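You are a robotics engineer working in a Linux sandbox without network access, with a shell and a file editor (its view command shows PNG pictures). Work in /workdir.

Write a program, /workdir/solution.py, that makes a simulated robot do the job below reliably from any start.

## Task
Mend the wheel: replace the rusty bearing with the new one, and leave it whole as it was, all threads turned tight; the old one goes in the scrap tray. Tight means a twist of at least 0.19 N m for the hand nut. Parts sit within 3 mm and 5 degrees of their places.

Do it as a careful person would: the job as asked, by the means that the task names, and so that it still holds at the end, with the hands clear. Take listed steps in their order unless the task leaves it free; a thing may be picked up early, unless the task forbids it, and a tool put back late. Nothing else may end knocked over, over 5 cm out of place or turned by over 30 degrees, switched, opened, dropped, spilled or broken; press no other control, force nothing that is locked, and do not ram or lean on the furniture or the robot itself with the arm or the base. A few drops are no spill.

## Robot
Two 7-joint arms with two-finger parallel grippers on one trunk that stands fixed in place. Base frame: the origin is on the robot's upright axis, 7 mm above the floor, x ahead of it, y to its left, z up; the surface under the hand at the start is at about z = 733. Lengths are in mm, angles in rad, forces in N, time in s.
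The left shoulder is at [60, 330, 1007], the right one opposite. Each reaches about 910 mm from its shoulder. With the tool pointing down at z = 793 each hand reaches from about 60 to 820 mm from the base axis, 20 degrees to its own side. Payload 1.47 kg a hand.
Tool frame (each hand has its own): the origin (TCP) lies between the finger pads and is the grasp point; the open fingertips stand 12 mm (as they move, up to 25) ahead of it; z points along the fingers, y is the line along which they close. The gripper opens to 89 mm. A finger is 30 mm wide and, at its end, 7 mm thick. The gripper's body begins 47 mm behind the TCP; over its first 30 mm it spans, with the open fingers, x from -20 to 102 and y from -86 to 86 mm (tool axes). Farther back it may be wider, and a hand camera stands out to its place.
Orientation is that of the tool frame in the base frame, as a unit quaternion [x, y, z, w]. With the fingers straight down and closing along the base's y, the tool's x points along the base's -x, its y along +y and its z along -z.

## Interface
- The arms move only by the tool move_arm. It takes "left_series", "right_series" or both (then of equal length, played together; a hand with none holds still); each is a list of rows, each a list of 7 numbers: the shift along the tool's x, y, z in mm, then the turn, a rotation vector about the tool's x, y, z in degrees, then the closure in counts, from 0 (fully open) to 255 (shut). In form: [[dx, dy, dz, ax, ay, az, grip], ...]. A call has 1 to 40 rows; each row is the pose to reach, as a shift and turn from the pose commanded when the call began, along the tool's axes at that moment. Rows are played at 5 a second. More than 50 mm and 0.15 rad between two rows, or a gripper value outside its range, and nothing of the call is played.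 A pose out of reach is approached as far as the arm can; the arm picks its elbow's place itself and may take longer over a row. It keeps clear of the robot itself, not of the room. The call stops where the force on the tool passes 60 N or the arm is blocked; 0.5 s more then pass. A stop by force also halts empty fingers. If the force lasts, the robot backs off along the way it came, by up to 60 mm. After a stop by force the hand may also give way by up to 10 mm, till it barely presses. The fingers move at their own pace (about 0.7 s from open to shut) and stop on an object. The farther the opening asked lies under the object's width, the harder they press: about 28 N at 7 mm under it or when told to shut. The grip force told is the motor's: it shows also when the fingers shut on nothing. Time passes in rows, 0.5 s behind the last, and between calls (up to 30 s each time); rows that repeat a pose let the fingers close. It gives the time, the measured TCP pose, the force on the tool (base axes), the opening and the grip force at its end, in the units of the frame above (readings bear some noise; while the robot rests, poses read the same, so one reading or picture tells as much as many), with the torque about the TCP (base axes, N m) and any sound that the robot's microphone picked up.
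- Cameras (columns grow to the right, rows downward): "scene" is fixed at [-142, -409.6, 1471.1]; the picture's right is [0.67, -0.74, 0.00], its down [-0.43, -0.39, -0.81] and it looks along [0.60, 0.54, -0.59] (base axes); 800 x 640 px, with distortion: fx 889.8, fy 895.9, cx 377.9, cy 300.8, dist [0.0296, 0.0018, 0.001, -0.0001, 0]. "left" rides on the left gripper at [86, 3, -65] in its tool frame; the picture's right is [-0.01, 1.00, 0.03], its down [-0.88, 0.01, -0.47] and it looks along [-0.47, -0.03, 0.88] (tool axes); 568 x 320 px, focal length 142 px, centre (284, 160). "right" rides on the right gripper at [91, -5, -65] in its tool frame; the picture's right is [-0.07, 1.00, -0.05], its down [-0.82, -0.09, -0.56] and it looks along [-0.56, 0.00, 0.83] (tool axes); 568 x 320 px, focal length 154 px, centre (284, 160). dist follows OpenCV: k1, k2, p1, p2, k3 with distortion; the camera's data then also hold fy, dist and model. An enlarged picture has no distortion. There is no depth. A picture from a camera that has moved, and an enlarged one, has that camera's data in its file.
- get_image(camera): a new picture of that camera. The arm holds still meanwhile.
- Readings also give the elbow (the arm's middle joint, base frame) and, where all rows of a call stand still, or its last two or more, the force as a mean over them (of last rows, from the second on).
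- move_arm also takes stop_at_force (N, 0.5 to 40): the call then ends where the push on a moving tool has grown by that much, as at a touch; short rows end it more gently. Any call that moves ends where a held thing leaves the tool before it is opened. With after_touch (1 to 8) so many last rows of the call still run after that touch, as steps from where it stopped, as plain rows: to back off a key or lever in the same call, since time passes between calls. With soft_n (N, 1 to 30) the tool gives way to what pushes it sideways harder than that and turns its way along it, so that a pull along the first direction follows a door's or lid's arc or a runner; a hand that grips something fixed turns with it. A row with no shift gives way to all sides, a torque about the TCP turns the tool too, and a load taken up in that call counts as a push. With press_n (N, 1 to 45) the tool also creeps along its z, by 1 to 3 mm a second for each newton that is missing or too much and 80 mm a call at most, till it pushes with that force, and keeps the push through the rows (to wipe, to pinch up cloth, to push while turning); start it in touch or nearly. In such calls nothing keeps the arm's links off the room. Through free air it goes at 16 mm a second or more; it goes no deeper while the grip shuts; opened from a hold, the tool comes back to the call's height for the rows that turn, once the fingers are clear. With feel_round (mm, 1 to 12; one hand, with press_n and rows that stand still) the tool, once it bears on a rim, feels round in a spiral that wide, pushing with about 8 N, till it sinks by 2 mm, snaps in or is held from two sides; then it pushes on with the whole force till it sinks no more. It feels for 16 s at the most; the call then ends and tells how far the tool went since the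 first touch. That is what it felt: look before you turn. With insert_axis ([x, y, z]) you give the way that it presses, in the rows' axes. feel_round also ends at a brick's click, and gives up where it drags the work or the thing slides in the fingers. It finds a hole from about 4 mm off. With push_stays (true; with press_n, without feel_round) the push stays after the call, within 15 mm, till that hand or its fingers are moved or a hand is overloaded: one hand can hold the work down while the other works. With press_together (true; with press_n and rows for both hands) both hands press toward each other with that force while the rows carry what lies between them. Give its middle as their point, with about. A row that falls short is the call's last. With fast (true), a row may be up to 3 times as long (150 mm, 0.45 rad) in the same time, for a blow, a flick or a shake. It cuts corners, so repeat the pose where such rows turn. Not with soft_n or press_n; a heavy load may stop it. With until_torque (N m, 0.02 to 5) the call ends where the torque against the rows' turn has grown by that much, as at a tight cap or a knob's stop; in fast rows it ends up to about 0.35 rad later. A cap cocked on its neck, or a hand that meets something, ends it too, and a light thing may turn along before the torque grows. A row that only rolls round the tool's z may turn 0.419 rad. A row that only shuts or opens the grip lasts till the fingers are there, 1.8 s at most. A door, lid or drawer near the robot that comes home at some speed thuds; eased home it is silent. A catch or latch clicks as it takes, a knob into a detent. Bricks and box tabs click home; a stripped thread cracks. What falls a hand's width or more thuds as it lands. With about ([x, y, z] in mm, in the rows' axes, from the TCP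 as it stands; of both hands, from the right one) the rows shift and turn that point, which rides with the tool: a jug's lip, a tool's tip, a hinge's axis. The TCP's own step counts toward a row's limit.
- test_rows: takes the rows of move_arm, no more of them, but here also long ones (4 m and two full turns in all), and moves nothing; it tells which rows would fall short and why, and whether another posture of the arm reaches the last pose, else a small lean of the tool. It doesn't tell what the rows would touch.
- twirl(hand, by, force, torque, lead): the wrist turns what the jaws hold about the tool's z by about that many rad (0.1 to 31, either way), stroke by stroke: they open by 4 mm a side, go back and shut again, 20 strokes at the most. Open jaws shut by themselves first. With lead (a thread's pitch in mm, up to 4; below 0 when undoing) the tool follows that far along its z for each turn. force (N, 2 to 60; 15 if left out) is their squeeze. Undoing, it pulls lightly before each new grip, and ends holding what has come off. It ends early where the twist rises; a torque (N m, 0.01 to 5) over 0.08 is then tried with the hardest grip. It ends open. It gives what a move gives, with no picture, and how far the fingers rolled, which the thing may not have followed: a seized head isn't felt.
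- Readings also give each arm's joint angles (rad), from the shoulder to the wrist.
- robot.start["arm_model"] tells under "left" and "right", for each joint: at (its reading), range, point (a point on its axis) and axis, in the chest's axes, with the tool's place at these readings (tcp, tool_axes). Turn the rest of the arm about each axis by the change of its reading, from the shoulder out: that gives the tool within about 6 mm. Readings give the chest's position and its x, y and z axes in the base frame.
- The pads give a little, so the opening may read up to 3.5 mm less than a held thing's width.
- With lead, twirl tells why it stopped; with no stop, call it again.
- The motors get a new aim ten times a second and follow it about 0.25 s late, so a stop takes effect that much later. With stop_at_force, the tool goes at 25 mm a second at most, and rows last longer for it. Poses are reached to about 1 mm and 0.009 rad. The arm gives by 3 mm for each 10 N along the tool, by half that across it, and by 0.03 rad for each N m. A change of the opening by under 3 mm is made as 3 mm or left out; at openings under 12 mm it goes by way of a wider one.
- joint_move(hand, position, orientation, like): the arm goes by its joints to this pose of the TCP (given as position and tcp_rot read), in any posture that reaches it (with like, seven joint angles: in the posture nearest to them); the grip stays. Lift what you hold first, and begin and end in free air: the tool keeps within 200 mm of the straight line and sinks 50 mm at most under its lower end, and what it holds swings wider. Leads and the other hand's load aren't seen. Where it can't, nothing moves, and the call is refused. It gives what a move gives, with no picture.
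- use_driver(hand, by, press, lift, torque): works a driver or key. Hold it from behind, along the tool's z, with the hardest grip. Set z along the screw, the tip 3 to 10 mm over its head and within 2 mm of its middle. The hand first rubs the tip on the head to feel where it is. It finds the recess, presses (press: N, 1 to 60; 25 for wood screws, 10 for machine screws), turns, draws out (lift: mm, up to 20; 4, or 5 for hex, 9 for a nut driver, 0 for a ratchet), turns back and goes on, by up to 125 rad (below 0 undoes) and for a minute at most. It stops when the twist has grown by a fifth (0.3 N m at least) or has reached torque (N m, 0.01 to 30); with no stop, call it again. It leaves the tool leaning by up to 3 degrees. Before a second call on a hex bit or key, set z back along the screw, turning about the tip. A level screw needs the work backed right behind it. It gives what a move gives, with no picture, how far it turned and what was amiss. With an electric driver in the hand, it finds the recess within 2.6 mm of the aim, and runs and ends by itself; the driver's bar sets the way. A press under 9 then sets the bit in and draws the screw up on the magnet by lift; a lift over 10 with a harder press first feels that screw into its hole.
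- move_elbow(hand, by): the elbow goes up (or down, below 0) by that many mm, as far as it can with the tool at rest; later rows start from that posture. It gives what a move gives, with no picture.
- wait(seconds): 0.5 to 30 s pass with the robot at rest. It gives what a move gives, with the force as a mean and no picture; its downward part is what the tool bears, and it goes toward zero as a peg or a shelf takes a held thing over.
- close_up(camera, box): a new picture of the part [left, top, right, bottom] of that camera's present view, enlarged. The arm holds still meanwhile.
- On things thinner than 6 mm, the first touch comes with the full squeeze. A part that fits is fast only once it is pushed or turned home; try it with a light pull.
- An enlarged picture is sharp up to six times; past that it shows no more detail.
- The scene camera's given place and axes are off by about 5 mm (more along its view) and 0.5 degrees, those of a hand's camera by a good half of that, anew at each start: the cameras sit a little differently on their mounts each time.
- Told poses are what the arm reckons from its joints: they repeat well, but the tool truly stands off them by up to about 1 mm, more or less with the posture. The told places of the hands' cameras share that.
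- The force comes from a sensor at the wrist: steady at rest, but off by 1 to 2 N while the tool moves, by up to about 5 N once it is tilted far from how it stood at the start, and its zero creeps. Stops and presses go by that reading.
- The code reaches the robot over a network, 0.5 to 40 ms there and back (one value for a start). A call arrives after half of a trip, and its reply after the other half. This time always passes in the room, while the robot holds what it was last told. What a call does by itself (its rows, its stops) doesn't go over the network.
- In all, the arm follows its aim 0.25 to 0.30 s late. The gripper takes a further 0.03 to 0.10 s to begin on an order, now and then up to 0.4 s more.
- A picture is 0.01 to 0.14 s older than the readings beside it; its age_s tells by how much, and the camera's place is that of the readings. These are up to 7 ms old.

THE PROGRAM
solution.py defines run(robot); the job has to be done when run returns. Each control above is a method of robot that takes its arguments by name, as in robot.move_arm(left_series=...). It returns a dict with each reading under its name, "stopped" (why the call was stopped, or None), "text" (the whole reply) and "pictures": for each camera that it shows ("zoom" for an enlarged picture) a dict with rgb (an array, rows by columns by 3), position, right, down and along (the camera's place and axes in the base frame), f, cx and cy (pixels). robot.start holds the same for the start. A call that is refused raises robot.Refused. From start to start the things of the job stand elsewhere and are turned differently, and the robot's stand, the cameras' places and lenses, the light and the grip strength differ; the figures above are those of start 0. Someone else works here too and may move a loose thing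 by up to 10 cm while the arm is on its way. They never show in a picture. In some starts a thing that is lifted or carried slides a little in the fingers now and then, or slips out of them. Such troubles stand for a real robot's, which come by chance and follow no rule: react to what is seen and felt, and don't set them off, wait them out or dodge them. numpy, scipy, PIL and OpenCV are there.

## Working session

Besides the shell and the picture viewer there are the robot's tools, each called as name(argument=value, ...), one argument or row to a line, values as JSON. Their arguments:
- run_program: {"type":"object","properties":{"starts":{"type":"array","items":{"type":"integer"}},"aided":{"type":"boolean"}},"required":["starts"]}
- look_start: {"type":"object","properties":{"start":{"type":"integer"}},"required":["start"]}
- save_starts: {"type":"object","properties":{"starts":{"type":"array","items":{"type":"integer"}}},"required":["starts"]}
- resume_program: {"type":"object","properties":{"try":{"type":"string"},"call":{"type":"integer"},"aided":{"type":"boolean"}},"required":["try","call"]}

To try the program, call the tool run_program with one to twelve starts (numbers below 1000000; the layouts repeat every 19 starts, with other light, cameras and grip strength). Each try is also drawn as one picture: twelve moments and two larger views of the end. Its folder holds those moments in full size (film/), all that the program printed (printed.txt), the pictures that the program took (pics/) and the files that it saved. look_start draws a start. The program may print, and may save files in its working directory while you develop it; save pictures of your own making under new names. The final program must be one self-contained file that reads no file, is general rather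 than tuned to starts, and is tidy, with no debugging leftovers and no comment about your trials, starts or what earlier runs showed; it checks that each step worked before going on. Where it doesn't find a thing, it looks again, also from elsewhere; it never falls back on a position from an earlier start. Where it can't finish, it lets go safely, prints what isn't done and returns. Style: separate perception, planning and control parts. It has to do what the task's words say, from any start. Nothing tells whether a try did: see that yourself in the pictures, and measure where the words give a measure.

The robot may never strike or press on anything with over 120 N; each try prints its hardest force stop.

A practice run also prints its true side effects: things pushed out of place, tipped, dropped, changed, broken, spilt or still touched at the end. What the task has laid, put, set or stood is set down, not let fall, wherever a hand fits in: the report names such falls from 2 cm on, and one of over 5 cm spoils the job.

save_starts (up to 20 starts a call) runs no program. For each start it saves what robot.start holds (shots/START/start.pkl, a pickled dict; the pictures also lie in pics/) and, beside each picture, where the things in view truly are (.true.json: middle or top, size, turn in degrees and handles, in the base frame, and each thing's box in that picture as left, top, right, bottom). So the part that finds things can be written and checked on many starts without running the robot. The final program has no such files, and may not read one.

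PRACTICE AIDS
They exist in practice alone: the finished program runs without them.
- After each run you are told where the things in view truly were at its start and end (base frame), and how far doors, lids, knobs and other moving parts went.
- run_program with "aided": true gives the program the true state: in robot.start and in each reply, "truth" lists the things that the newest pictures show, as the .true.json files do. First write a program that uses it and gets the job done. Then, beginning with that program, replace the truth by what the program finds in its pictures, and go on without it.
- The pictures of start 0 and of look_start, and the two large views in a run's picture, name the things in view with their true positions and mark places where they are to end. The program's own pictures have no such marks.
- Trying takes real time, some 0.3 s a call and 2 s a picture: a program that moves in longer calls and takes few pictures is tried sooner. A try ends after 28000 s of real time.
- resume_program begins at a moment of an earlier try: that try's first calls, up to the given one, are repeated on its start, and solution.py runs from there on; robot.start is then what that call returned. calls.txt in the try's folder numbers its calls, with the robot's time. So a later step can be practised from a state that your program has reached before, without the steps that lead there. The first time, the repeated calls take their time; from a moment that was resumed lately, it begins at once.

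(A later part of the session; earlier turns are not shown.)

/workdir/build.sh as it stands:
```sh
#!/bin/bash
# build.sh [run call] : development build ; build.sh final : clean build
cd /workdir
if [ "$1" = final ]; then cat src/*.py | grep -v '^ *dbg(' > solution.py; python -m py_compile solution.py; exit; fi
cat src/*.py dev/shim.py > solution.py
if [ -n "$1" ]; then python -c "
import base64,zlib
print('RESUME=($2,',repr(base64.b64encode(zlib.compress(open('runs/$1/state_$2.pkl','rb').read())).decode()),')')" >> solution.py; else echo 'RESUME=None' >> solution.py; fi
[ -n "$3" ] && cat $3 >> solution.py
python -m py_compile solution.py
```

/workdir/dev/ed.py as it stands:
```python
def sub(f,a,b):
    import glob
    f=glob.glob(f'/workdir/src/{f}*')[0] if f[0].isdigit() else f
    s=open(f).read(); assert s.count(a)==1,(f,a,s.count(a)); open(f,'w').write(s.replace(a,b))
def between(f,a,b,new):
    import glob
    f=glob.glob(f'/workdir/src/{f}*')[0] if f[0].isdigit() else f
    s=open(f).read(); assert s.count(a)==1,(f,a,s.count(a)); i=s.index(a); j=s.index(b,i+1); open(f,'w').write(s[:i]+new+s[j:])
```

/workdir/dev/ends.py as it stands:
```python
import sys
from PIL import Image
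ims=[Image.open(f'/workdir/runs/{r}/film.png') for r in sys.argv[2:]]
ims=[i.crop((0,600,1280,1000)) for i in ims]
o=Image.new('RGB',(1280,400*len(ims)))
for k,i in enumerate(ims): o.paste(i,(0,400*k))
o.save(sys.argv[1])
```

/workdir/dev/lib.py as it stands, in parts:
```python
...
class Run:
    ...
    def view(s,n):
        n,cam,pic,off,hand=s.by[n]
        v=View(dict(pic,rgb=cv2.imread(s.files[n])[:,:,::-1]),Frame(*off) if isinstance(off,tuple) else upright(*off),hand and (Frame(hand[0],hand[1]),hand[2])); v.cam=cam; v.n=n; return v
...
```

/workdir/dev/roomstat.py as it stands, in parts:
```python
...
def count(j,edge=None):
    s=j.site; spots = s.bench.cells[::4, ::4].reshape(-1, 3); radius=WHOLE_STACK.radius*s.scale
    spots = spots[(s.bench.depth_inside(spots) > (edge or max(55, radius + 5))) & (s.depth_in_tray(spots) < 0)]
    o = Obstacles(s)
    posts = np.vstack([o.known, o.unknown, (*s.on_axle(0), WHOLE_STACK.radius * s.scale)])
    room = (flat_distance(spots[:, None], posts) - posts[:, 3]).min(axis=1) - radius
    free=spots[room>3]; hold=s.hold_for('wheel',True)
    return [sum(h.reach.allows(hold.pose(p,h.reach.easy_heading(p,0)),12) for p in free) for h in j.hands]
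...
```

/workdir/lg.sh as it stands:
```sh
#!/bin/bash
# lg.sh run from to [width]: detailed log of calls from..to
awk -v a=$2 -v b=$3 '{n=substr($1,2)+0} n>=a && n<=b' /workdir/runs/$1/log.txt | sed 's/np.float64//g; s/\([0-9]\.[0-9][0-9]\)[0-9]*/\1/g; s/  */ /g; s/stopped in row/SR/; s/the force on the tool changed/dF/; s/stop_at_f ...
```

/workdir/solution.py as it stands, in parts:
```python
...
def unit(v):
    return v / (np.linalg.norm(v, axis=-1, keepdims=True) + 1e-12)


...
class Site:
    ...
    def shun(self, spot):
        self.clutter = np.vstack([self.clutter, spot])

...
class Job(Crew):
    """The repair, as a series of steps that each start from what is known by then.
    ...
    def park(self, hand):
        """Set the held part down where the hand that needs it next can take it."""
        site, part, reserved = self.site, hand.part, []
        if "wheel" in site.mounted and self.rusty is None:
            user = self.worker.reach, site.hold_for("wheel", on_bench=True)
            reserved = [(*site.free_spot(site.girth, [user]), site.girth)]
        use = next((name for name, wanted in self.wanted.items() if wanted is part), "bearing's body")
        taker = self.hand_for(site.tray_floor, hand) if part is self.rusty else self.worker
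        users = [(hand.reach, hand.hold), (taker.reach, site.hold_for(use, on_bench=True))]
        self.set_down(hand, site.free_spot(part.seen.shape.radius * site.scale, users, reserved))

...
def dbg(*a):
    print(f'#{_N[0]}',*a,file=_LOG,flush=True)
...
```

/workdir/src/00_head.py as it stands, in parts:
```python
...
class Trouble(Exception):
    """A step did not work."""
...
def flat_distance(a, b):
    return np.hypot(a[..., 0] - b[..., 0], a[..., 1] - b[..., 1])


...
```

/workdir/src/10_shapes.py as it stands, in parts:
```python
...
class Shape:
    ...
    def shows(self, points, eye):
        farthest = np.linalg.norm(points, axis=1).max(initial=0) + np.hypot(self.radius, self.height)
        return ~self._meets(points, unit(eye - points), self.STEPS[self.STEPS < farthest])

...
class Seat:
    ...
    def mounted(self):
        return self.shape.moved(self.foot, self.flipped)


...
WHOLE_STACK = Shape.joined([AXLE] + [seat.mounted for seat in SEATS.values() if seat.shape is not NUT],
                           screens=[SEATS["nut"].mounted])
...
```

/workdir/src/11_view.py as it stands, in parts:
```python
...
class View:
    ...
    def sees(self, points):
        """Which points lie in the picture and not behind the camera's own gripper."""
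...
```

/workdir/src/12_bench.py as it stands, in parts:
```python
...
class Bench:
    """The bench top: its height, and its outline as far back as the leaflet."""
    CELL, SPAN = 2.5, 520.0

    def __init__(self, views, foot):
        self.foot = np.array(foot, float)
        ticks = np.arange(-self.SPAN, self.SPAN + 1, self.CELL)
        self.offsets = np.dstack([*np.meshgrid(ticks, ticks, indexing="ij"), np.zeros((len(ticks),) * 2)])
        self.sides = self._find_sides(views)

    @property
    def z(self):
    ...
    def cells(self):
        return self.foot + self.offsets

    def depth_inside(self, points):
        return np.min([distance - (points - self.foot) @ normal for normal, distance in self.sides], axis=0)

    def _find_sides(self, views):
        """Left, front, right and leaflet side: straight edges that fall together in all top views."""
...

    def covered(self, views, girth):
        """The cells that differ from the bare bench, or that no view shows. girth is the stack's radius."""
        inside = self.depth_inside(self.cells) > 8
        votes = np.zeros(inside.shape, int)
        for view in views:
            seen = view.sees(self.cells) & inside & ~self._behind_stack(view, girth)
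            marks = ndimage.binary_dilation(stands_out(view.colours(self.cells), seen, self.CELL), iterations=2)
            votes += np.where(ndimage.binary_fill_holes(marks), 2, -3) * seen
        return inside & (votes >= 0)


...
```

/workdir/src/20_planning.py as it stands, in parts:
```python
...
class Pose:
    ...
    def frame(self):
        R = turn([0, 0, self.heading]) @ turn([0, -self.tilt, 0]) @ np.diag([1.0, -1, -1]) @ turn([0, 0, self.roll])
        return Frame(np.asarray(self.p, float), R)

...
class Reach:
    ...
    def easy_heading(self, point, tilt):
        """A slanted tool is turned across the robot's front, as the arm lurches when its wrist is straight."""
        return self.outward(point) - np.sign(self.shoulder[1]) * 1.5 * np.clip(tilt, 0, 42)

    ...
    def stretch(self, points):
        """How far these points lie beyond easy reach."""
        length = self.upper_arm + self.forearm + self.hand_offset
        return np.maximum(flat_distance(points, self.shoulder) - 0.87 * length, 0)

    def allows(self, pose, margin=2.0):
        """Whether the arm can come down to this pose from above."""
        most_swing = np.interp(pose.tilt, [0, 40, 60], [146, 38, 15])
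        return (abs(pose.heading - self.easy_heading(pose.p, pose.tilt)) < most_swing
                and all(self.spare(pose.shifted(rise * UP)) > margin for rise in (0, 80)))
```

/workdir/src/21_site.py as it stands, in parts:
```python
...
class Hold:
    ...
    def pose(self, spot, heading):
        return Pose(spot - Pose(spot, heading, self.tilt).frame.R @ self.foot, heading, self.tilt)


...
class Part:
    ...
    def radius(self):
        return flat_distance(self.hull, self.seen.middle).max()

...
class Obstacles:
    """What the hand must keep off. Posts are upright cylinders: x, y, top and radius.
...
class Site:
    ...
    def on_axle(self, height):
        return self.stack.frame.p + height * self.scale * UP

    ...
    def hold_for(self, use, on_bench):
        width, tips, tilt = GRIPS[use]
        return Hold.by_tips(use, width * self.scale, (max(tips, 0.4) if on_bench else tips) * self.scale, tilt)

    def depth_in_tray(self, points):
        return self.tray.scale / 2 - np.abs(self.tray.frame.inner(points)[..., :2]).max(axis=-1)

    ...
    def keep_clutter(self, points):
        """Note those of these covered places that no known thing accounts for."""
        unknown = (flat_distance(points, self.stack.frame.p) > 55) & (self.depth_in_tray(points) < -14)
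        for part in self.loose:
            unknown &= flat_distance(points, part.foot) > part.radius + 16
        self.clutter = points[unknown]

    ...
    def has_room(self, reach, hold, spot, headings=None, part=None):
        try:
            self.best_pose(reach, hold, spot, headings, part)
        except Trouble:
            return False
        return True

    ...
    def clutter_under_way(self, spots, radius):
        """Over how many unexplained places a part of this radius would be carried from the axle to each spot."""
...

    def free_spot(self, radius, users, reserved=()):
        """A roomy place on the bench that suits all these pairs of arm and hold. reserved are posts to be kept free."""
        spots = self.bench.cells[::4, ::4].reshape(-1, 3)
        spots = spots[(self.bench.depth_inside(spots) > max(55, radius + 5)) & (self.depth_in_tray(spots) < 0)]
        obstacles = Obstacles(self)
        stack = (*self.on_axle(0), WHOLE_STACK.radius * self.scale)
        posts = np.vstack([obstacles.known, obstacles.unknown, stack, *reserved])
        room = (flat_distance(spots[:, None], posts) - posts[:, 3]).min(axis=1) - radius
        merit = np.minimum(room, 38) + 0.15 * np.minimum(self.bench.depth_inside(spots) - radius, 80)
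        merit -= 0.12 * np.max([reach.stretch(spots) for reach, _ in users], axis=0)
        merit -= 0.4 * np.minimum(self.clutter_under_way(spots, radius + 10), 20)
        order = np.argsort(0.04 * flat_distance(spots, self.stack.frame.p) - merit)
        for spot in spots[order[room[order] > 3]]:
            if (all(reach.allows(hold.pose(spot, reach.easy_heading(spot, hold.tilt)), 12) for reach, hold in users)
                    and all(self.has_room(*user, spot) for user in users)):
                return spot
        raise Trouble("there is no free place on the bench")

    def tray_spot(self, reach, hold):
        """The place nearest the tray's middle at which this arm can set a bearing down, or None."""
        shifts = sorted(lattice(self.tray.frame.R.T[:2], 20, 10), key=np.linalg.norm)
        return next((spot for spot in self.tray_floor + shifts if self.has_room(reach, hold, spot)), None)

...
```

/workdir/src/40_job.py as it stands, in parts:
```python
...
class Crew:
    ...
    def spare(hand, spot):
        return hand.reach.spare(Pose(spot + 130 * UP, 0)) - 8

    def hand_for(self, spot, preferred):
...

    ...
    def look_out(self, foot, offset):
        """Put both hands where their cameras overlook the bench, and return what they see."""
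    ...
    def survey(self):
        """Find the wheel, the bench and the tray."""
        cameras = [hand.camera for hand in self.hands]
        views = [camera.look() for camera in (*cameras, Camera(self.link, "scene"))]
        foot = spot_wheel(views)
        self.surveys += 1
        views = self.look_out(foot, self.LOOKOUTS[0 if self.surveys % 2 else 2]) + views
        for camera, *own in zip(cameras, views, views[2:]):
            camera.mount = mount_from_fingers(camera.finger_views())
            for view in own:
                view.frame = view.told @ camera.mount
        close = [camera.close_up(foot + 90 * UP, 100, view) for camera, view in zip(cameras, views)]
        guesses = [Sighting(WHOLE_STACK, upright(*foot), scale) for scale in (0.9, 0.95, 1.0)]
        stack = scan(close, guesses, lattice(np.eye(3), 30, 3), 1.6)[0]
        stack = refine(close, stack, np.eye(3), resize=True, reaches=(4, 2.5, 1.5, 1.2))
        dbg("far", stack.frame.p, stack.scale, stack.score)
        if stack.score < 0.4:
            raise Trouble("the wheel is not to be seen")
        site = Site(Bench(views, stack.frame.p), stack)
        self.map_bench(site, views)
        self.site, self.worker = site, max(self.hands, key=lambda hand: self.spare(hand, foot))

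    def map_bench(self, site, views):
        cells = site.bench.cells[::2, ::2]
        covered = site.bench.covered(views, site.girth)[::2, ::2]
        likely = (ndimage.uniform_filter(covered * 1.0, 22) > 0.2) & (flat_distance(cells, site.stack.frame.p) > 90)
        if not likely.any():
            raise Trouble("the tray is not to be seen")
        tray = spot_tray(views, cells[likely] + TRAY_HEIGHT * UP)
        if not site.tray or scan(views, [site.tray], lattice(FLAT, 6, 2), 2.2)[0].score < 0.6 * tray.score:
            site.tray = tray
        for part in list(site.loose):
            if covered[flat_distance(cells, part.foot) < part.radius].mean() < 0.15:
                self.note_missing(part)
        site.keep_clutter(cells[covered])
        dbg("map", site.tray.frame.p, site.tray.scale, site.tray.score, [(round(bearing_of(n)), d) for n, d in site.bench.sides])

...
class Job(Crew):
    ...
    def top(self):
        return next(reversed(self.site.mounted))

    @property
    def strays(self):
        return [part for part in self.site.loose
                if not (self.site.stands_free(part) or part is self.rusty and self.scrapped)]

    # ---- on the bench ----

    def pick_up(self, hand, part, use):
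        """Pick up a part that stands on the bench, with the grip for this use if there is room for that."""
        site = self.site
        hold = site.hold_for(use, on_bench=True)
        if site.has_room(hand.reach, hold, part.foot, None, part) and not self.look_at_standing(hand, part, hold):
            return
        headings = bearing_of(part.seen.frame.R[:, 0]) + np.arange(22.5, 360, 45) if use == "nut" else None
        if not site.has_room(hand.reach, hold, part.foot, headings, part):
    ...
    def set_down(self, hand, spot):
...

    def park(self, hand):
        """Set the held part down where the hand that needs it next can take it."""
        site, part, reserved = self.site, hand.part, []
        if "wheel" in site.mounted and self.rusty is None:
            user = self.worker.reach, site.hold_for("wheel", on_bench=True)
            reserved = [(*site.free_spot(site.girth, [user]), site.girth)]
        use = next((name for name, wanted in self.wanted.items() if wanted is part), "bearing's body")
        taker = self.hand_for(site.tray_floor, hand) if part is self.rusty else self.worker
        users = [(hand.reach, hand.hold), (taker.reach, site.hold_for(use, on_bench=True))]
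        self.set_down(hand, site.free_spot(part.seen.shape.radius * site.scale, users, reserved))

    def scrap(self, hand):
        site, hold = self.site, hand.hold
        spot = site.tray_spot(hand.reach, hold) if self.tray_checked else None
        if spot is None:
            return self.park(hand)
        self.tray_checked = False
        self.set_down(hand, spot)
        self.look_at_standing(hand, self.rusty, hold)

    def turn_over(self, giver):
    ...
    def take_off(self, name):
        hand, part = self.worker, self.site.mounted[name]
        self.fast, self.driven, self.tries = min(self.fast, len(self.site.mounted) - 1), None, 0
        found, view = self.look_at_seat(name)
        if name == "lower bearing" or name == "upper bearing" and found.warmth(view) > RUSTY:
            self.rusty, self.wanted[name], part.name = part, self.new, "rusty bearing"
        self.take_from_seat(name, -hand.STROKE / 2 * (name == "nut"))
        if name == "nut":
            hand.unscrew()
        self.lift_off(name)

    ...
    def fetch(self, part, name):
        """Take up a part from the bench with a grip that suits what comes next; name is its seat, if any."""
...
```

View /workdir/pics/map.png

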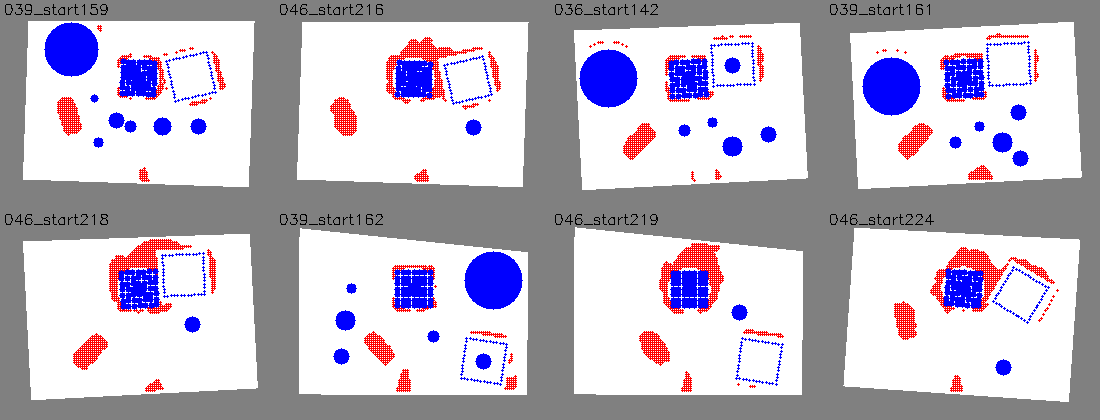

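```bash
cd /workdir && cat dev/ed.py && python - <<'E'
exec(open('/workdir/dev/ed.py').read())
sub('12','''    """The bench top: its height, and its outline as far back as the leaflet."""''','''    """The bench top: its height, its outline as far back as the leaflet, and where it was bare when last in sight."""''')
sub('12','''        self.sides = self._find_sides(views)
''','''        self.sides = self._find_sides(views)
        self.bare = np.zeros((len(ticks),) * 2, bool)
''')
sub('12','''    def depth_inside(self, points):
        return np.min([distance - (points - self.foot) @ normal for normal, distance in self.sides], axis=0)
''','''    def depths(self, points):
        return [distance - (points - self.foot) @ normal for normal, distance in self.sides]

    def depth_inside(self, points):
        return np.min(self.depths(points), axis=0)
''')
sub('12','''    def covered(self, views, girth):
        """The cells that differ from the bare bench, or that no view shows. girth is the stack's radius."""''','''    def look_over(self, views, girth):
        """Returns the cells that differ from the bare bench, or that no view shows. girth is the stack's radius."""''')
sub('12','''        return inside & (votes >= 0)
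''','''        self.bare = np.where(np.any([view.sees(self.cells) for view in views], axis=0), votes < 0, self.bare)
        return inside & (votes >= 0)
''')
sub('40','''        covered = site.bench.covered(views, site.girth)[::2, ::2]''','''        covered = site.bench.look_over(views, site.girth)[::2, ::2]''')
sub('40','''        site.keep_clutter(cells[covered])''','''        site.keep_clutter(cells[covered & ~site.bench.bare[::2, ::2]])''')
sub('40','''key=lambda hand: self.spare(hand, foot))''','''key=lambda hand: self.spare(hand, stack.frame.p))''')
between('21','''    def free_spot(self, radius, users, reserved=()):''','''    def tray_spot(''','''    def free_spot(self, radius, users, reserved=(), but=None):
        """A roomy place on the bench that suits all these pairs of arm and hold, or None.

        reserved are posts to be kept free, but is a part that does not count. If need be, a wide part juts out.
        """
        bench, obstacles = self.bench, Obstacles(self, but)
        spots = bench.cells[::4, ::4].reshape(-1, 3)
        spots = spots[(bench.depth_inside(spots) > 55) & (bench.depths(spots)[-1] > radius + 5)
                      & (self.depth_in_tray(spots) < 0)]
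        stack = (*self.on_axle(0), WHOLE_STACK.radius * self.scale)
        posts = np.vstack([obstacles.known, obstacles.unknown, stack, *reserved])
        room = (flat_distance(spots[:, None], posts) - posts[:, 3]).min(axis=1) - radius
        border = bench.depth_inside(spots) - radius
        merit = np.minimum(room, 38) + 0.15 * np.minimum(border, 80) - 30 * (border <= 5)
        merit -= 0.12 * np.max([reach.stretch(spots) for reach, _ in users], axis=0)
        merit -= 0.4 * np.minimum(self.clutter_under_way(spots, radius + 10), 20)
        order = np.argsort(0.04 * flat_distance(spots, self.stack.frame.p) - merit)
        for spot in spots[order[room[order] > 3]]:
            if (all(reach.allows(hold.pose(spot, reach.easy_heading(spot, hold.tilt)), 12) for reach, hold in users)
                    and all(self.has_room(*user, spot, None, but) for user in users)):
                return spot
        return None

    def room_for_wheel(self, reach, but=None):
        """The post that the wheel will take up once this arm has set it down, as a list of one or of none."""
        spot = self.free_spot(self.girth, [(reach, self.hold_for("wheel", on_bench=True))], but=but)
        return [] if spot is None else [(*spot, self.girth)]

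''')
E
grep -n "def tray_spot" -B3 -A3 src/21_site.py; grep -n "free_spot\|\.covered" src/*.py
```

```text
def sub(f,a,b):
    import glob
    f=glob.glob(f'/workdir/src/{f}*')[0] if f[0].isdigit() else f
    s=open(f).read(); assert s.count(a)==1,(f,a,s.count(a)); open(f,'w').write(s.replace(a,b))
def between(f,a,b,new):
    import glob
    f=glob.glob(f'/workdir/src/{f}*')[0] if f[0].isdigit() else f
    s=open(f).read(); assert s.count(a)==1,(f,a,s.count(a)); i=s.index(a); j=s.index(b,i+1); open(f,'w').write(s[:i]+new+s[j:])
305-        spot = self.free_spot(self.girth, [(reach, self.hold_for("wheel", on_bench=True))], but=but)
306-        return [] if spot is None else [(*spot, self.girth)]
307-
308:    def tray_spot(self, reach, hold):
309-        """The place nearest the tray's middle at which this arm can set a bearing down, or None."""
310-        shifts = sorted(lattice(self.tray.frame.R.T[:2], 20, 10), key=np.linalg.norm)
311-        return next((spot for spot in self.tray_floor + shifts if self.has_room(reach, hold, spot)), None)
src/21_site.py:280:    def free_spot(self, radius, users, reserved=(), but=None):
src/21_site.py:305:        spot = self.free_spot(self.girth, [(reach, self.hold_for("wheel", on_bench=True))], but=but)
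src/40_job.py:109:        pose = site.best_pose(hand.reach, hold, site.free_spot(40, [(hand.reach, hold)]))
src/40_job.py:404:            reserved = [(*site.free_spot(site.girth, [user]), site.girth)]
src/40_job.py:408:        self.set_down(hand, site.free_spot(part.seen.shape.radius * site.scale, users, reserved))
```

```bash
cd /workdir && python - <<'E'
exec(open('/workdir/dev/ed.py').read())
sub('21','''pairs of arm and hold, or None.

        reserved''','''pairs of arm and hold.

        reserved''')
sub('21','''                return spot
        return None

    def room_for_wheel''','''                return spot
        raise Trouble("there is no free place on the bench")

    def room_for_wheel''')
sub('21','''        spot = self.free_spot(self.girth, [(reach, self.hold_for("wheel", on_bench=True))], but=but)
        return [] if spot is None else [(*spot, self.girth)]
''','''        try:
            return [(*self.free_spot(self.girth, [(reach, self.hold_for("wheel", on_bench=True))], but=but), self.girth)]
        except Trouble:
            return []
''')
between('40','''    def park(self, hand):''','''    def scrap(self, hand):''','''    def park(self, hand):
        """Set the held part down where the hand that needs it next can take it."""
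        site, part = self.site, hand.part
        reserved = site.room_for_wheel(self.worker.reach) if "wheel" in site.mounted and self.rusty is None else []
        taker = self.hand_for(site.tray_floor, hand) if part is self.rusty else self.worker
        hold = site.hold_for(self.seat_of(part) or "bearing's body", on_bench=True)
        users = [(hand.reach, hand.hold), (taker.reach, hold)]
        self.set_down(hand, site.free_spot(part.seen.shape.radius * site.scale, users, reserved))

    def clear_bench(self):
        """Where there is no room for the wheel, take up a part that is in its way, or else look again from elsewhere."""
        site = self.site
        for part in site.loose:
            if site.room_for_wheel(self.worker.reach, but=part):
                return self.fetch(part, self.seat_of(part))
        self.surveys += 1
        self.map_bench(site, self.look_out(site.bench.foot, self.LOOKOUTS[self.surveys % 3]))
        raise Trouble("there was no free place for the wheel")

''')
sub('40','''    # ---- on the bench ----
''','''    def seat_of(self, part):
        return next((name for name, wanted in self.wanted.items() if wanted is part), None)

    # ---- on the bench ----
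''')
sub('40','''        hand, part = self.worker, self.site.mounted[name]
        self.fast, self.driven, self.tries = min(''','''        hand, part = self.worker, self.site.mounted[name]
        if name == "wheel" and not self.site.room_for_wheel(hand.reach):
            return self.clear_bench()
        self.fast, self.driven, self.tries = min(''')
E
cat dev/under.py | head -30; cat ev.sh f.sh
```

```text
# ---- dev: washer, nut and cap are pushed under the wheel before they are put on ----
_DONE=[]; _rng=np.random.default_rng(); _pu=Job.pick_up; _dp=Site.drag_pose; _b=Rescue.best
def _pu2(self,hand,part,use):
    site=self.site
    _pu(self,hand,part,use)
    if not hand.part or use not in ('washer','nut','cap') or use in _DONE: return
    _DONE.append(use)
    hold=replace(Hold.by_tips("drag",0,part.height),play=0); O=site.on_axle(0); O[2]=site.bench.z
    for a in _rng.permutation(np.arange(0,360,10)):
        d=turn(a*UP)[:,0]; spot=O+118*d; H=np.array([a*1.0])
        ob=Obstacles(site); posts=np.vstack([ob.known,ob.unknown])
        if (flat_distance(spot,posts)-posts[:,3]).min()<part.radius+3 or not site.has_room(hand.reach,hand.hold,spot): continue
        tip=spot+(part.radius+8)*d
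        h=next((h for h in self.hands if site.has_room(h.reach,hold,tip,H) and site.has_room(h.reach,hold,O+99*d,H)),None)
        if h: break
    else: return
    self.set_down(hand,spot)
    pose=site.best_pose(h.reach,hold,tip,H,part=part)
    h.set_opening(0); self.go(h,pose.shifted(40*UP)); h.grip(0); h.touch_down(pose)
    h.wipe(O+99*d-tip); h.lift(50); dbg('DROP under',part.name,a)
    self.note_missing(part)
    if use=='washer' and _rng.random()<0.35:
        _print('forced uncover')
        Rescue.best=lambda r: None if 'wheel' in r.site.mounted and r.part is part and r.site.lies_under_wheel(part) else _b(r)
        Site.drag_pose=lambda s,r,p,w: None if p is part and s.lies_under_wheel(p) else _dp(s,r,p,w)
Job.pick_up=_pu2; MAXCALLS=1500
#!/bin/bash
grep -E "DROP|drag|rescue Pose|TROUBLE|fallen|found${2:+|$2}" runs/$1/log.txt | sed -E 's/np.float64//g; s/array//g; s/, roll=0.0\).*//; s/Pose\(p=//; s/([0-9]{2})\.[0-9]+/\1/g; s/([0-9]\.[0-9]{2})[0-9]+/\1/g; s/ +/ /g; s/(fallen [a-z ]+\[[^]]*\]) \[[^]]*\]/\1/' | cut -c1-90
#!/bin/bash
./lg.sh $1 $2 $3 330 | sed 's/ q=\[[^]]*\]//; s/move_ . //; s/(left hand)//; s/(right hand)//; s/ t=[0-9.]*//' | grep -v 'STEP\|cand' | cut -c1-${4:-150}
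```

```bash
cd /workdir && python - <<'E'
exec(open('/workdir/dev/ed.py').read())
sub('40','''        site, part = self.site, hand.part
        reserved = site.room_for_wheel(self.worker.reach) if "wheel" in site.mounted and self.rusty is None else []
''','''        site, part, reserved = self.site, hand.part, []
        if "wheel" in site.mounted and (self.rusty is None or self.strays):
            reserved = site.room_for_wheel(self.worker.reach)
''')
E
cat > dev/crowd.py <<'E'
# ---- dev: no room for the wheel ----
_pk0=Job.park; _to=Job.take_off; _ST=[]
def _park(self,hand):
    site=self.site
    if hand.part.name=='upper bearing' and not _ST:
        spot=np.array(site.room_for_wheel(hand.reach)[0][:3]); _ST.append(spot)
        if site.stack.frame.p[0]<530: return self.set_down(hand,spot)
    _pk0(self,hand)
def _take(self,name):
    site=self.site
    if name=='wheel' and len(_ST)==1:
        _ST.append(0); c=site.bench.cells[::16,::16].reshape(-1,3); c=c[site.bench.depth_inside(c)>0]
        if site.stack.frame.p[0]<530:
            while site.room_for_wheel(self.worker.reach):
                p=np.array(site.room_for_wheel(self.worker.reach)[0][:3]); site.shun(p+unit(p-_ST[0])*20)
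        else: site.clutter=np.vstack([site.clutter,c])
        dbg('DROP crowd',len(site.clutter))
    _to(self,name)
Job.park=_park; Job.take_off=_take
E
./build.sh && cat dev/crowd.py >> solution.py; grep -h " stack " runs/046_start*/log.txt runs/048_start*/log.txt | cut -c1-40 | head -12
```

```text
#33 stack [613.99  32.18 732.5 ] 0.96092
#33 stack [541.8   52.03 746.2 ] 0.98458
#33 stack [563.41  67.98 738.9 ] 0.98796
#33 stack [690.11  72.   742.2 ] 0.97371
#34 stack [482.53  35.46 738.4 ] 0.92682
#33 stack [500.64   9.18 736.9 ] 0.95288
#35 stack [524.52  93.37 742.2 ] 0.99364
#33 stack [557.29 -25.42 741.3 ] 0.96876
#34 stack [532.87 -31.12 737.7 ] 0.95232
#37 stack [491.35  56.21 732.2 ] 0.98620
#33 stack [613.09  32.93 732.3 ] 0.96259
#34 stack [483.09  35.05 738.3 ] 0.92735
```

run_program(
  starts=[306,307,311,300],
)

```text
start 306: the program ran to its end; ended at 478 s after 388 calls; force stops 0; side effects: none; picture: runs/051_start306/film.png
truly, at the start (base frame, mm): 
truly, at the end (base frame, mm): 
The wheel is mended.

start 307: the program ran to its end; ended at 632 s after 520 calls; force stops 0; side effects: none; picture: runs/051_start307/film.png
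truly, at the start (base frame, mm): bearing middle [390.0, -25.0, 742.0], turned 157.0 degrees; tyred wheel middle [613.0, 33.0, 809.0], turned -133.0 degrees; bearing middle [613.0, 33.0, 833.0], turned -133.0 degrees; thrust washer middle [613.0, 33.0, 844.0], turned -133.0 degrees; hand nut middle [613.0, 33.0, 854.0], turned 49.0 degrees; axle cap middle [613.0, 33.0, 870.0], turned -133.0 degrees; scrap tray top [516.0, 100.0, 736.0], turned -51.0 degrees; scrap tray middle [516.0, 100.0, 748.0], turned -51.0 degrees
truly, at the end (base frame, mm): tyred wheel middle [613.0, 33.0, 809.0], turned -133.0 degrees; bearing middle [613.0, 32.0, 833.0], turned -133.0 degrees; thrust washer middle [614.0, 33.0, 844.0], turned -133.0 degrees; hand nut middle [613.0, 33.0, 853.0], turned 60.0 degrees; axle cap middle [613.0, 33.0, 870.0], turned -135.0 degrees; rusty bearing middle [518.0, 100.0, 746.0], turned -142.0 degrees; scrap tray top [516.0, 100.0, 736.0], turned -51.0 degrees; door middle [288.0, -913.0, 991.0], turned to 0.0 degrees (shut 0.0, open 100.0)
truly, parts that move: door turns from 0 (shut) to 100 (open) degrees: 0 at the start, 0 to 0 on the way, 0 at the end
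!re was no free place for the wheel
! wheel is not where it seemed to be
The wheel is mended.

start 311: the program ran to its end; ended at 615 s after 496 calls; force stops 0; side effects: none; picture: runs/051_start311/film.png
truly, at the start (base frame, mm): bearing middle [362.0, -114.0, 747.0], turned -168.0 degrees; tyred wheel middle [483.0, 36.0, 812.0], turned -92.0 degrees; bearing middle [483.0, 36.0, 835.0], turned -92.0 degrees; thrust washer middle [483.0, 36.0, 846.0], turned -92.0 degrees; hand nut middle [483.0, 36.0, 855.0], turned -92.0 degrees; axle cap middle [483.0, 36.0, 871.0], turned -92.0 degrees; scrap tray top [483.0, -96.0, 742.0], turned 13.0 degrees; wood block middle [385.0, 209.0, 745.0], turned -74.0 degrees; scrap tray middle [483.0, -96.0, 754.0], turned 13.0 degrees; leaflet middle [701.0, 15.0, 882.0], turned -89.0 degrees
truly, at the end (base frame, mm): tyred wheel middle [483.0, 36.0, 812.0], turned -92.0 degrees; bearing middle [483.0, 35.0, 835.0], turned -92.0 degrees; thrust washer middle [483.0, 35.0, 846.0], turned -92.0 degrees; hand nut middle [483.0, 36.0, 855.0], turned -91.0 degrees; axle cap middle [483.0, 36.0, 871.0], turned -48.0 degrees; rusty bearing middle [476.0, -97.0, 751.0], turned -122.0 degrees; scrap tray top [483.0, -96.0, 742.0], turned 13.0 degrees; touch-up caddy middle [402.0, 495.0, 763.0], turned -94.0 degrees; wood block middle [385.0, 209.0, 745.0], turned -74.0 degrees
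! fingers shut to 0 mm, not 24
! cap is not where it seemed to be
The wheel is mended.

start 300: the program ran to its end; ended at 646 s after 507 calls; force stops 0; side effects: none; picture: runs/051_start300/film.png
truly, at the start (base frame, mm): bearing middle [336.0, -132.0, 747.0], turned 32.0 degrees; tyred wheel middle [533.0, -31.0, 813.0], turned -94.0 degrees; bearing middle [533.0, -31.0, 837.0], turned -94.0 degrees; thrust washer middle [533.0, -31.0, 849.0], turned -94.0 degrees; hand nut middle [533.0, -31.0, 857.0], turned -94.0 degrees; axle cap middle [533.0, -31.0, 874.0], turned -94.0 degrees; scrap tray top [519.0, -178.0, 741.0], turned 59.0 degrees; wood block middle [449.0, 114.0, 745.0], turned -78.0 degrees
truly, at the end (base frame, mm): bearing middle [533.0, -32.0, 790.0], turned 32.0 degrees; tyred wheel middle [533.0, -31.0, 813.0], turned -95.0 degrees; bearing middle [533.0, -31.0, 837.0], turned -95.0 degrees; thrust washer middle [533.0, -32.0, 849.0], turned -97.0 degrees; hand nut middle [533.0, -31.0, 857.0], turned -13.0 degrees; axle cap middle [533.0, -31.0, 874.0], turned -90.0 degrees; rusty bearing middle [523.0, -184.0, 751.0], turned -120.0 degrees; scrap tray top [519.0, -178.0, 741.0], turned 59.0 degrees; touch-up caddy middle [553.0, 409.0, 761.0], turned -92.0 degrees
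!re was no free place for the wheel
The wheel is mended.
```

```bash
cd /workdir && ./ev.sh 051_start311 "set down|standing" | head -24; grep -E "set down| map " runs/051_start306/log.txt | cut -c1-80; python dev/ends.py pics/x.png 049_start301 049_start303 049_start309 051_start306
```

```text
#79 found new bearing [ 361 -113 747] [0. 0. 1.] 0.83
#91 set down cap [502 153 738 ] 58
#156 set down nut [392 123 738 ] 108
#169 set down washer [532 223 738 ] -52
#182 set down upper bearing [302 13 738 ] -52
#186 DROP crowd 562
#189 standing new bearing [ 361 -114 747] [ 0.81 -0.05 0. ] 0.99 0.87 warmth 0.06
#195 set down new bearing [332 83 738 ] -62
#208 set down wheel [ 332 -146 738 ] -60
#221 set down spacer [372 -16 738 ] -47
#236 set down rusty bearing [475 -97 742 ] -125
#243 standing rusty bearing [475 -97 751] [-0.45 -0.03 -0. ] 0.99 0.87 warmth 0.76
#248 standing new bearing [333 83 747] [ 0.72 -0.05 -0. ] 1.0 0.96 warmth 0.02
#267 standing spacer [373 -16 752] [ 0.83 -0.37 -0. ] 0.99 0.92 warmth 1.11
#285 standing wheel [ 332 -146 762] [ 0.09 -0.29 -0. ] 0.99 0.87 warmth -0.02
#315 standing upper bearing [303 13 747] [ 0.79 -0.65 -0. ] -1.00 0.92 warmth 0.07
#344 standing washer [532 222 740] [ 0.01 -1.09 -0. ] 0.99 0.95 warmth -0.04
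#363 standing nut [392 122. 744] [ 0.36 -1.99 -0. ] 0.99 0.64 warmth 0.11
#445 standing cap [502 153 747] [ 0.29 -0.06 -0. ] 1.0 0.98 warmth 1.33
#449 TROUBLE the fingers shut to 0 mm, not 24 
#455 standing cap [499 162 747] [-3.42 9.01 0. ] 0.99 0.06 warmth 0.11
#455 TROUBLE the cap is not where it seemed to be 
#469 found cap [445 231 747] [0. 0. 1.] 0.97
#473 standing cap [446 231 747] [0.87 0.08 0. ] 1.0 0.98 warmth 1.33
#17 map [ 536.36 -109.51  774.09] 109 0.6487143978537458 [(45, np.float64(277.5)
#47 map [ 536.36 -109.51  773.3 ] 109 0.6487143978537458 [(45, np.float64(277.5)
#99 set down cap [531.36  95.49 743.3 ] 113.55422355267905
#164 set down nut [511.36 165.49 743.3 ] -20.017929122615737
#177 set down washer [721.36 105.49 743.3 ] 1.254844324336549
#190 set down rusty bearing [ 544.12 -109.1   747.3 ] -82.20756780048407
```

View /workdir/pics/x.png

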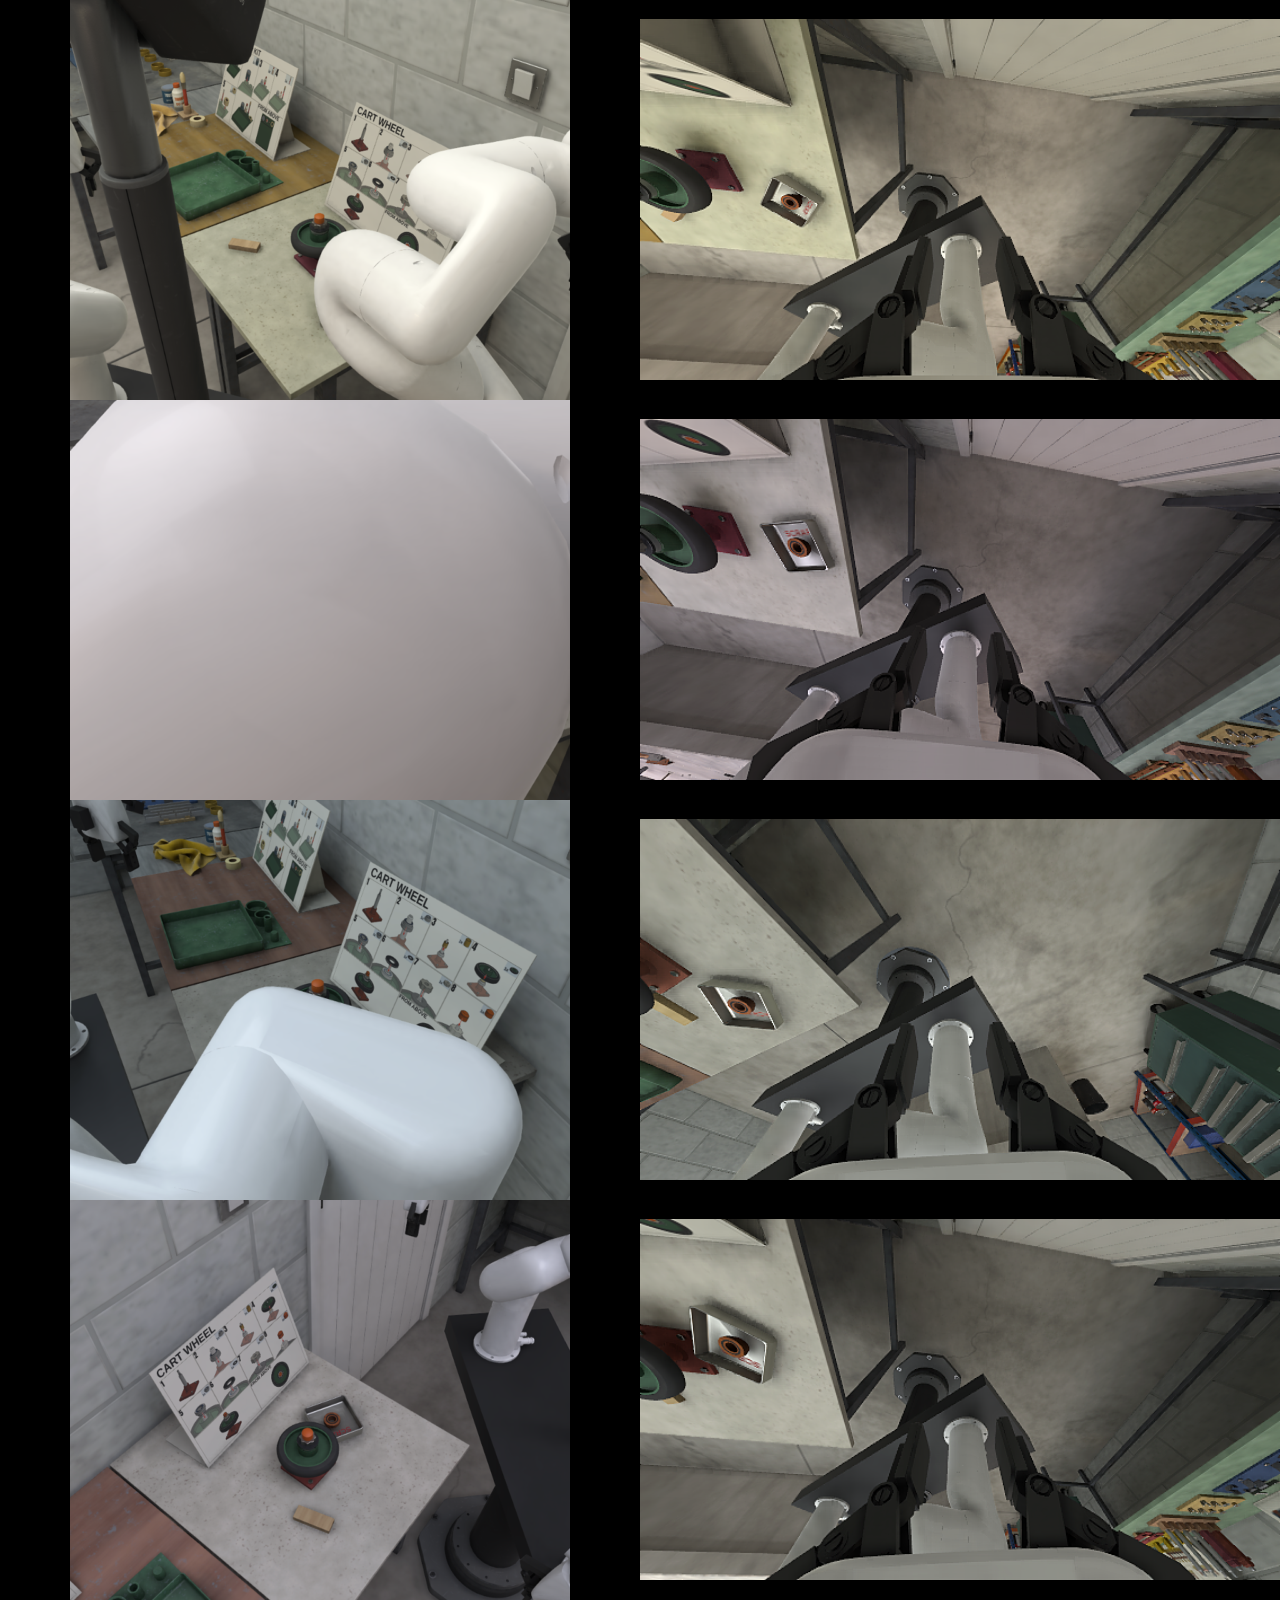

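```bash
cd /workdir && ./build.sh final && python dev/names.py solution.py; wc -l solution.py; cp solution.py dev/final_052.py; rm -rf runs/048_*/pics runs/050_*/pics runs/051_*/pics; df -h /workdir | tail -1
```

```text
undefined self in top
unused eye in outline
never used: []
unknown attrs: ['Refused']
long lines: 0
2357 solution.py
/dev/vda        252G   20G   62G  25% /
```

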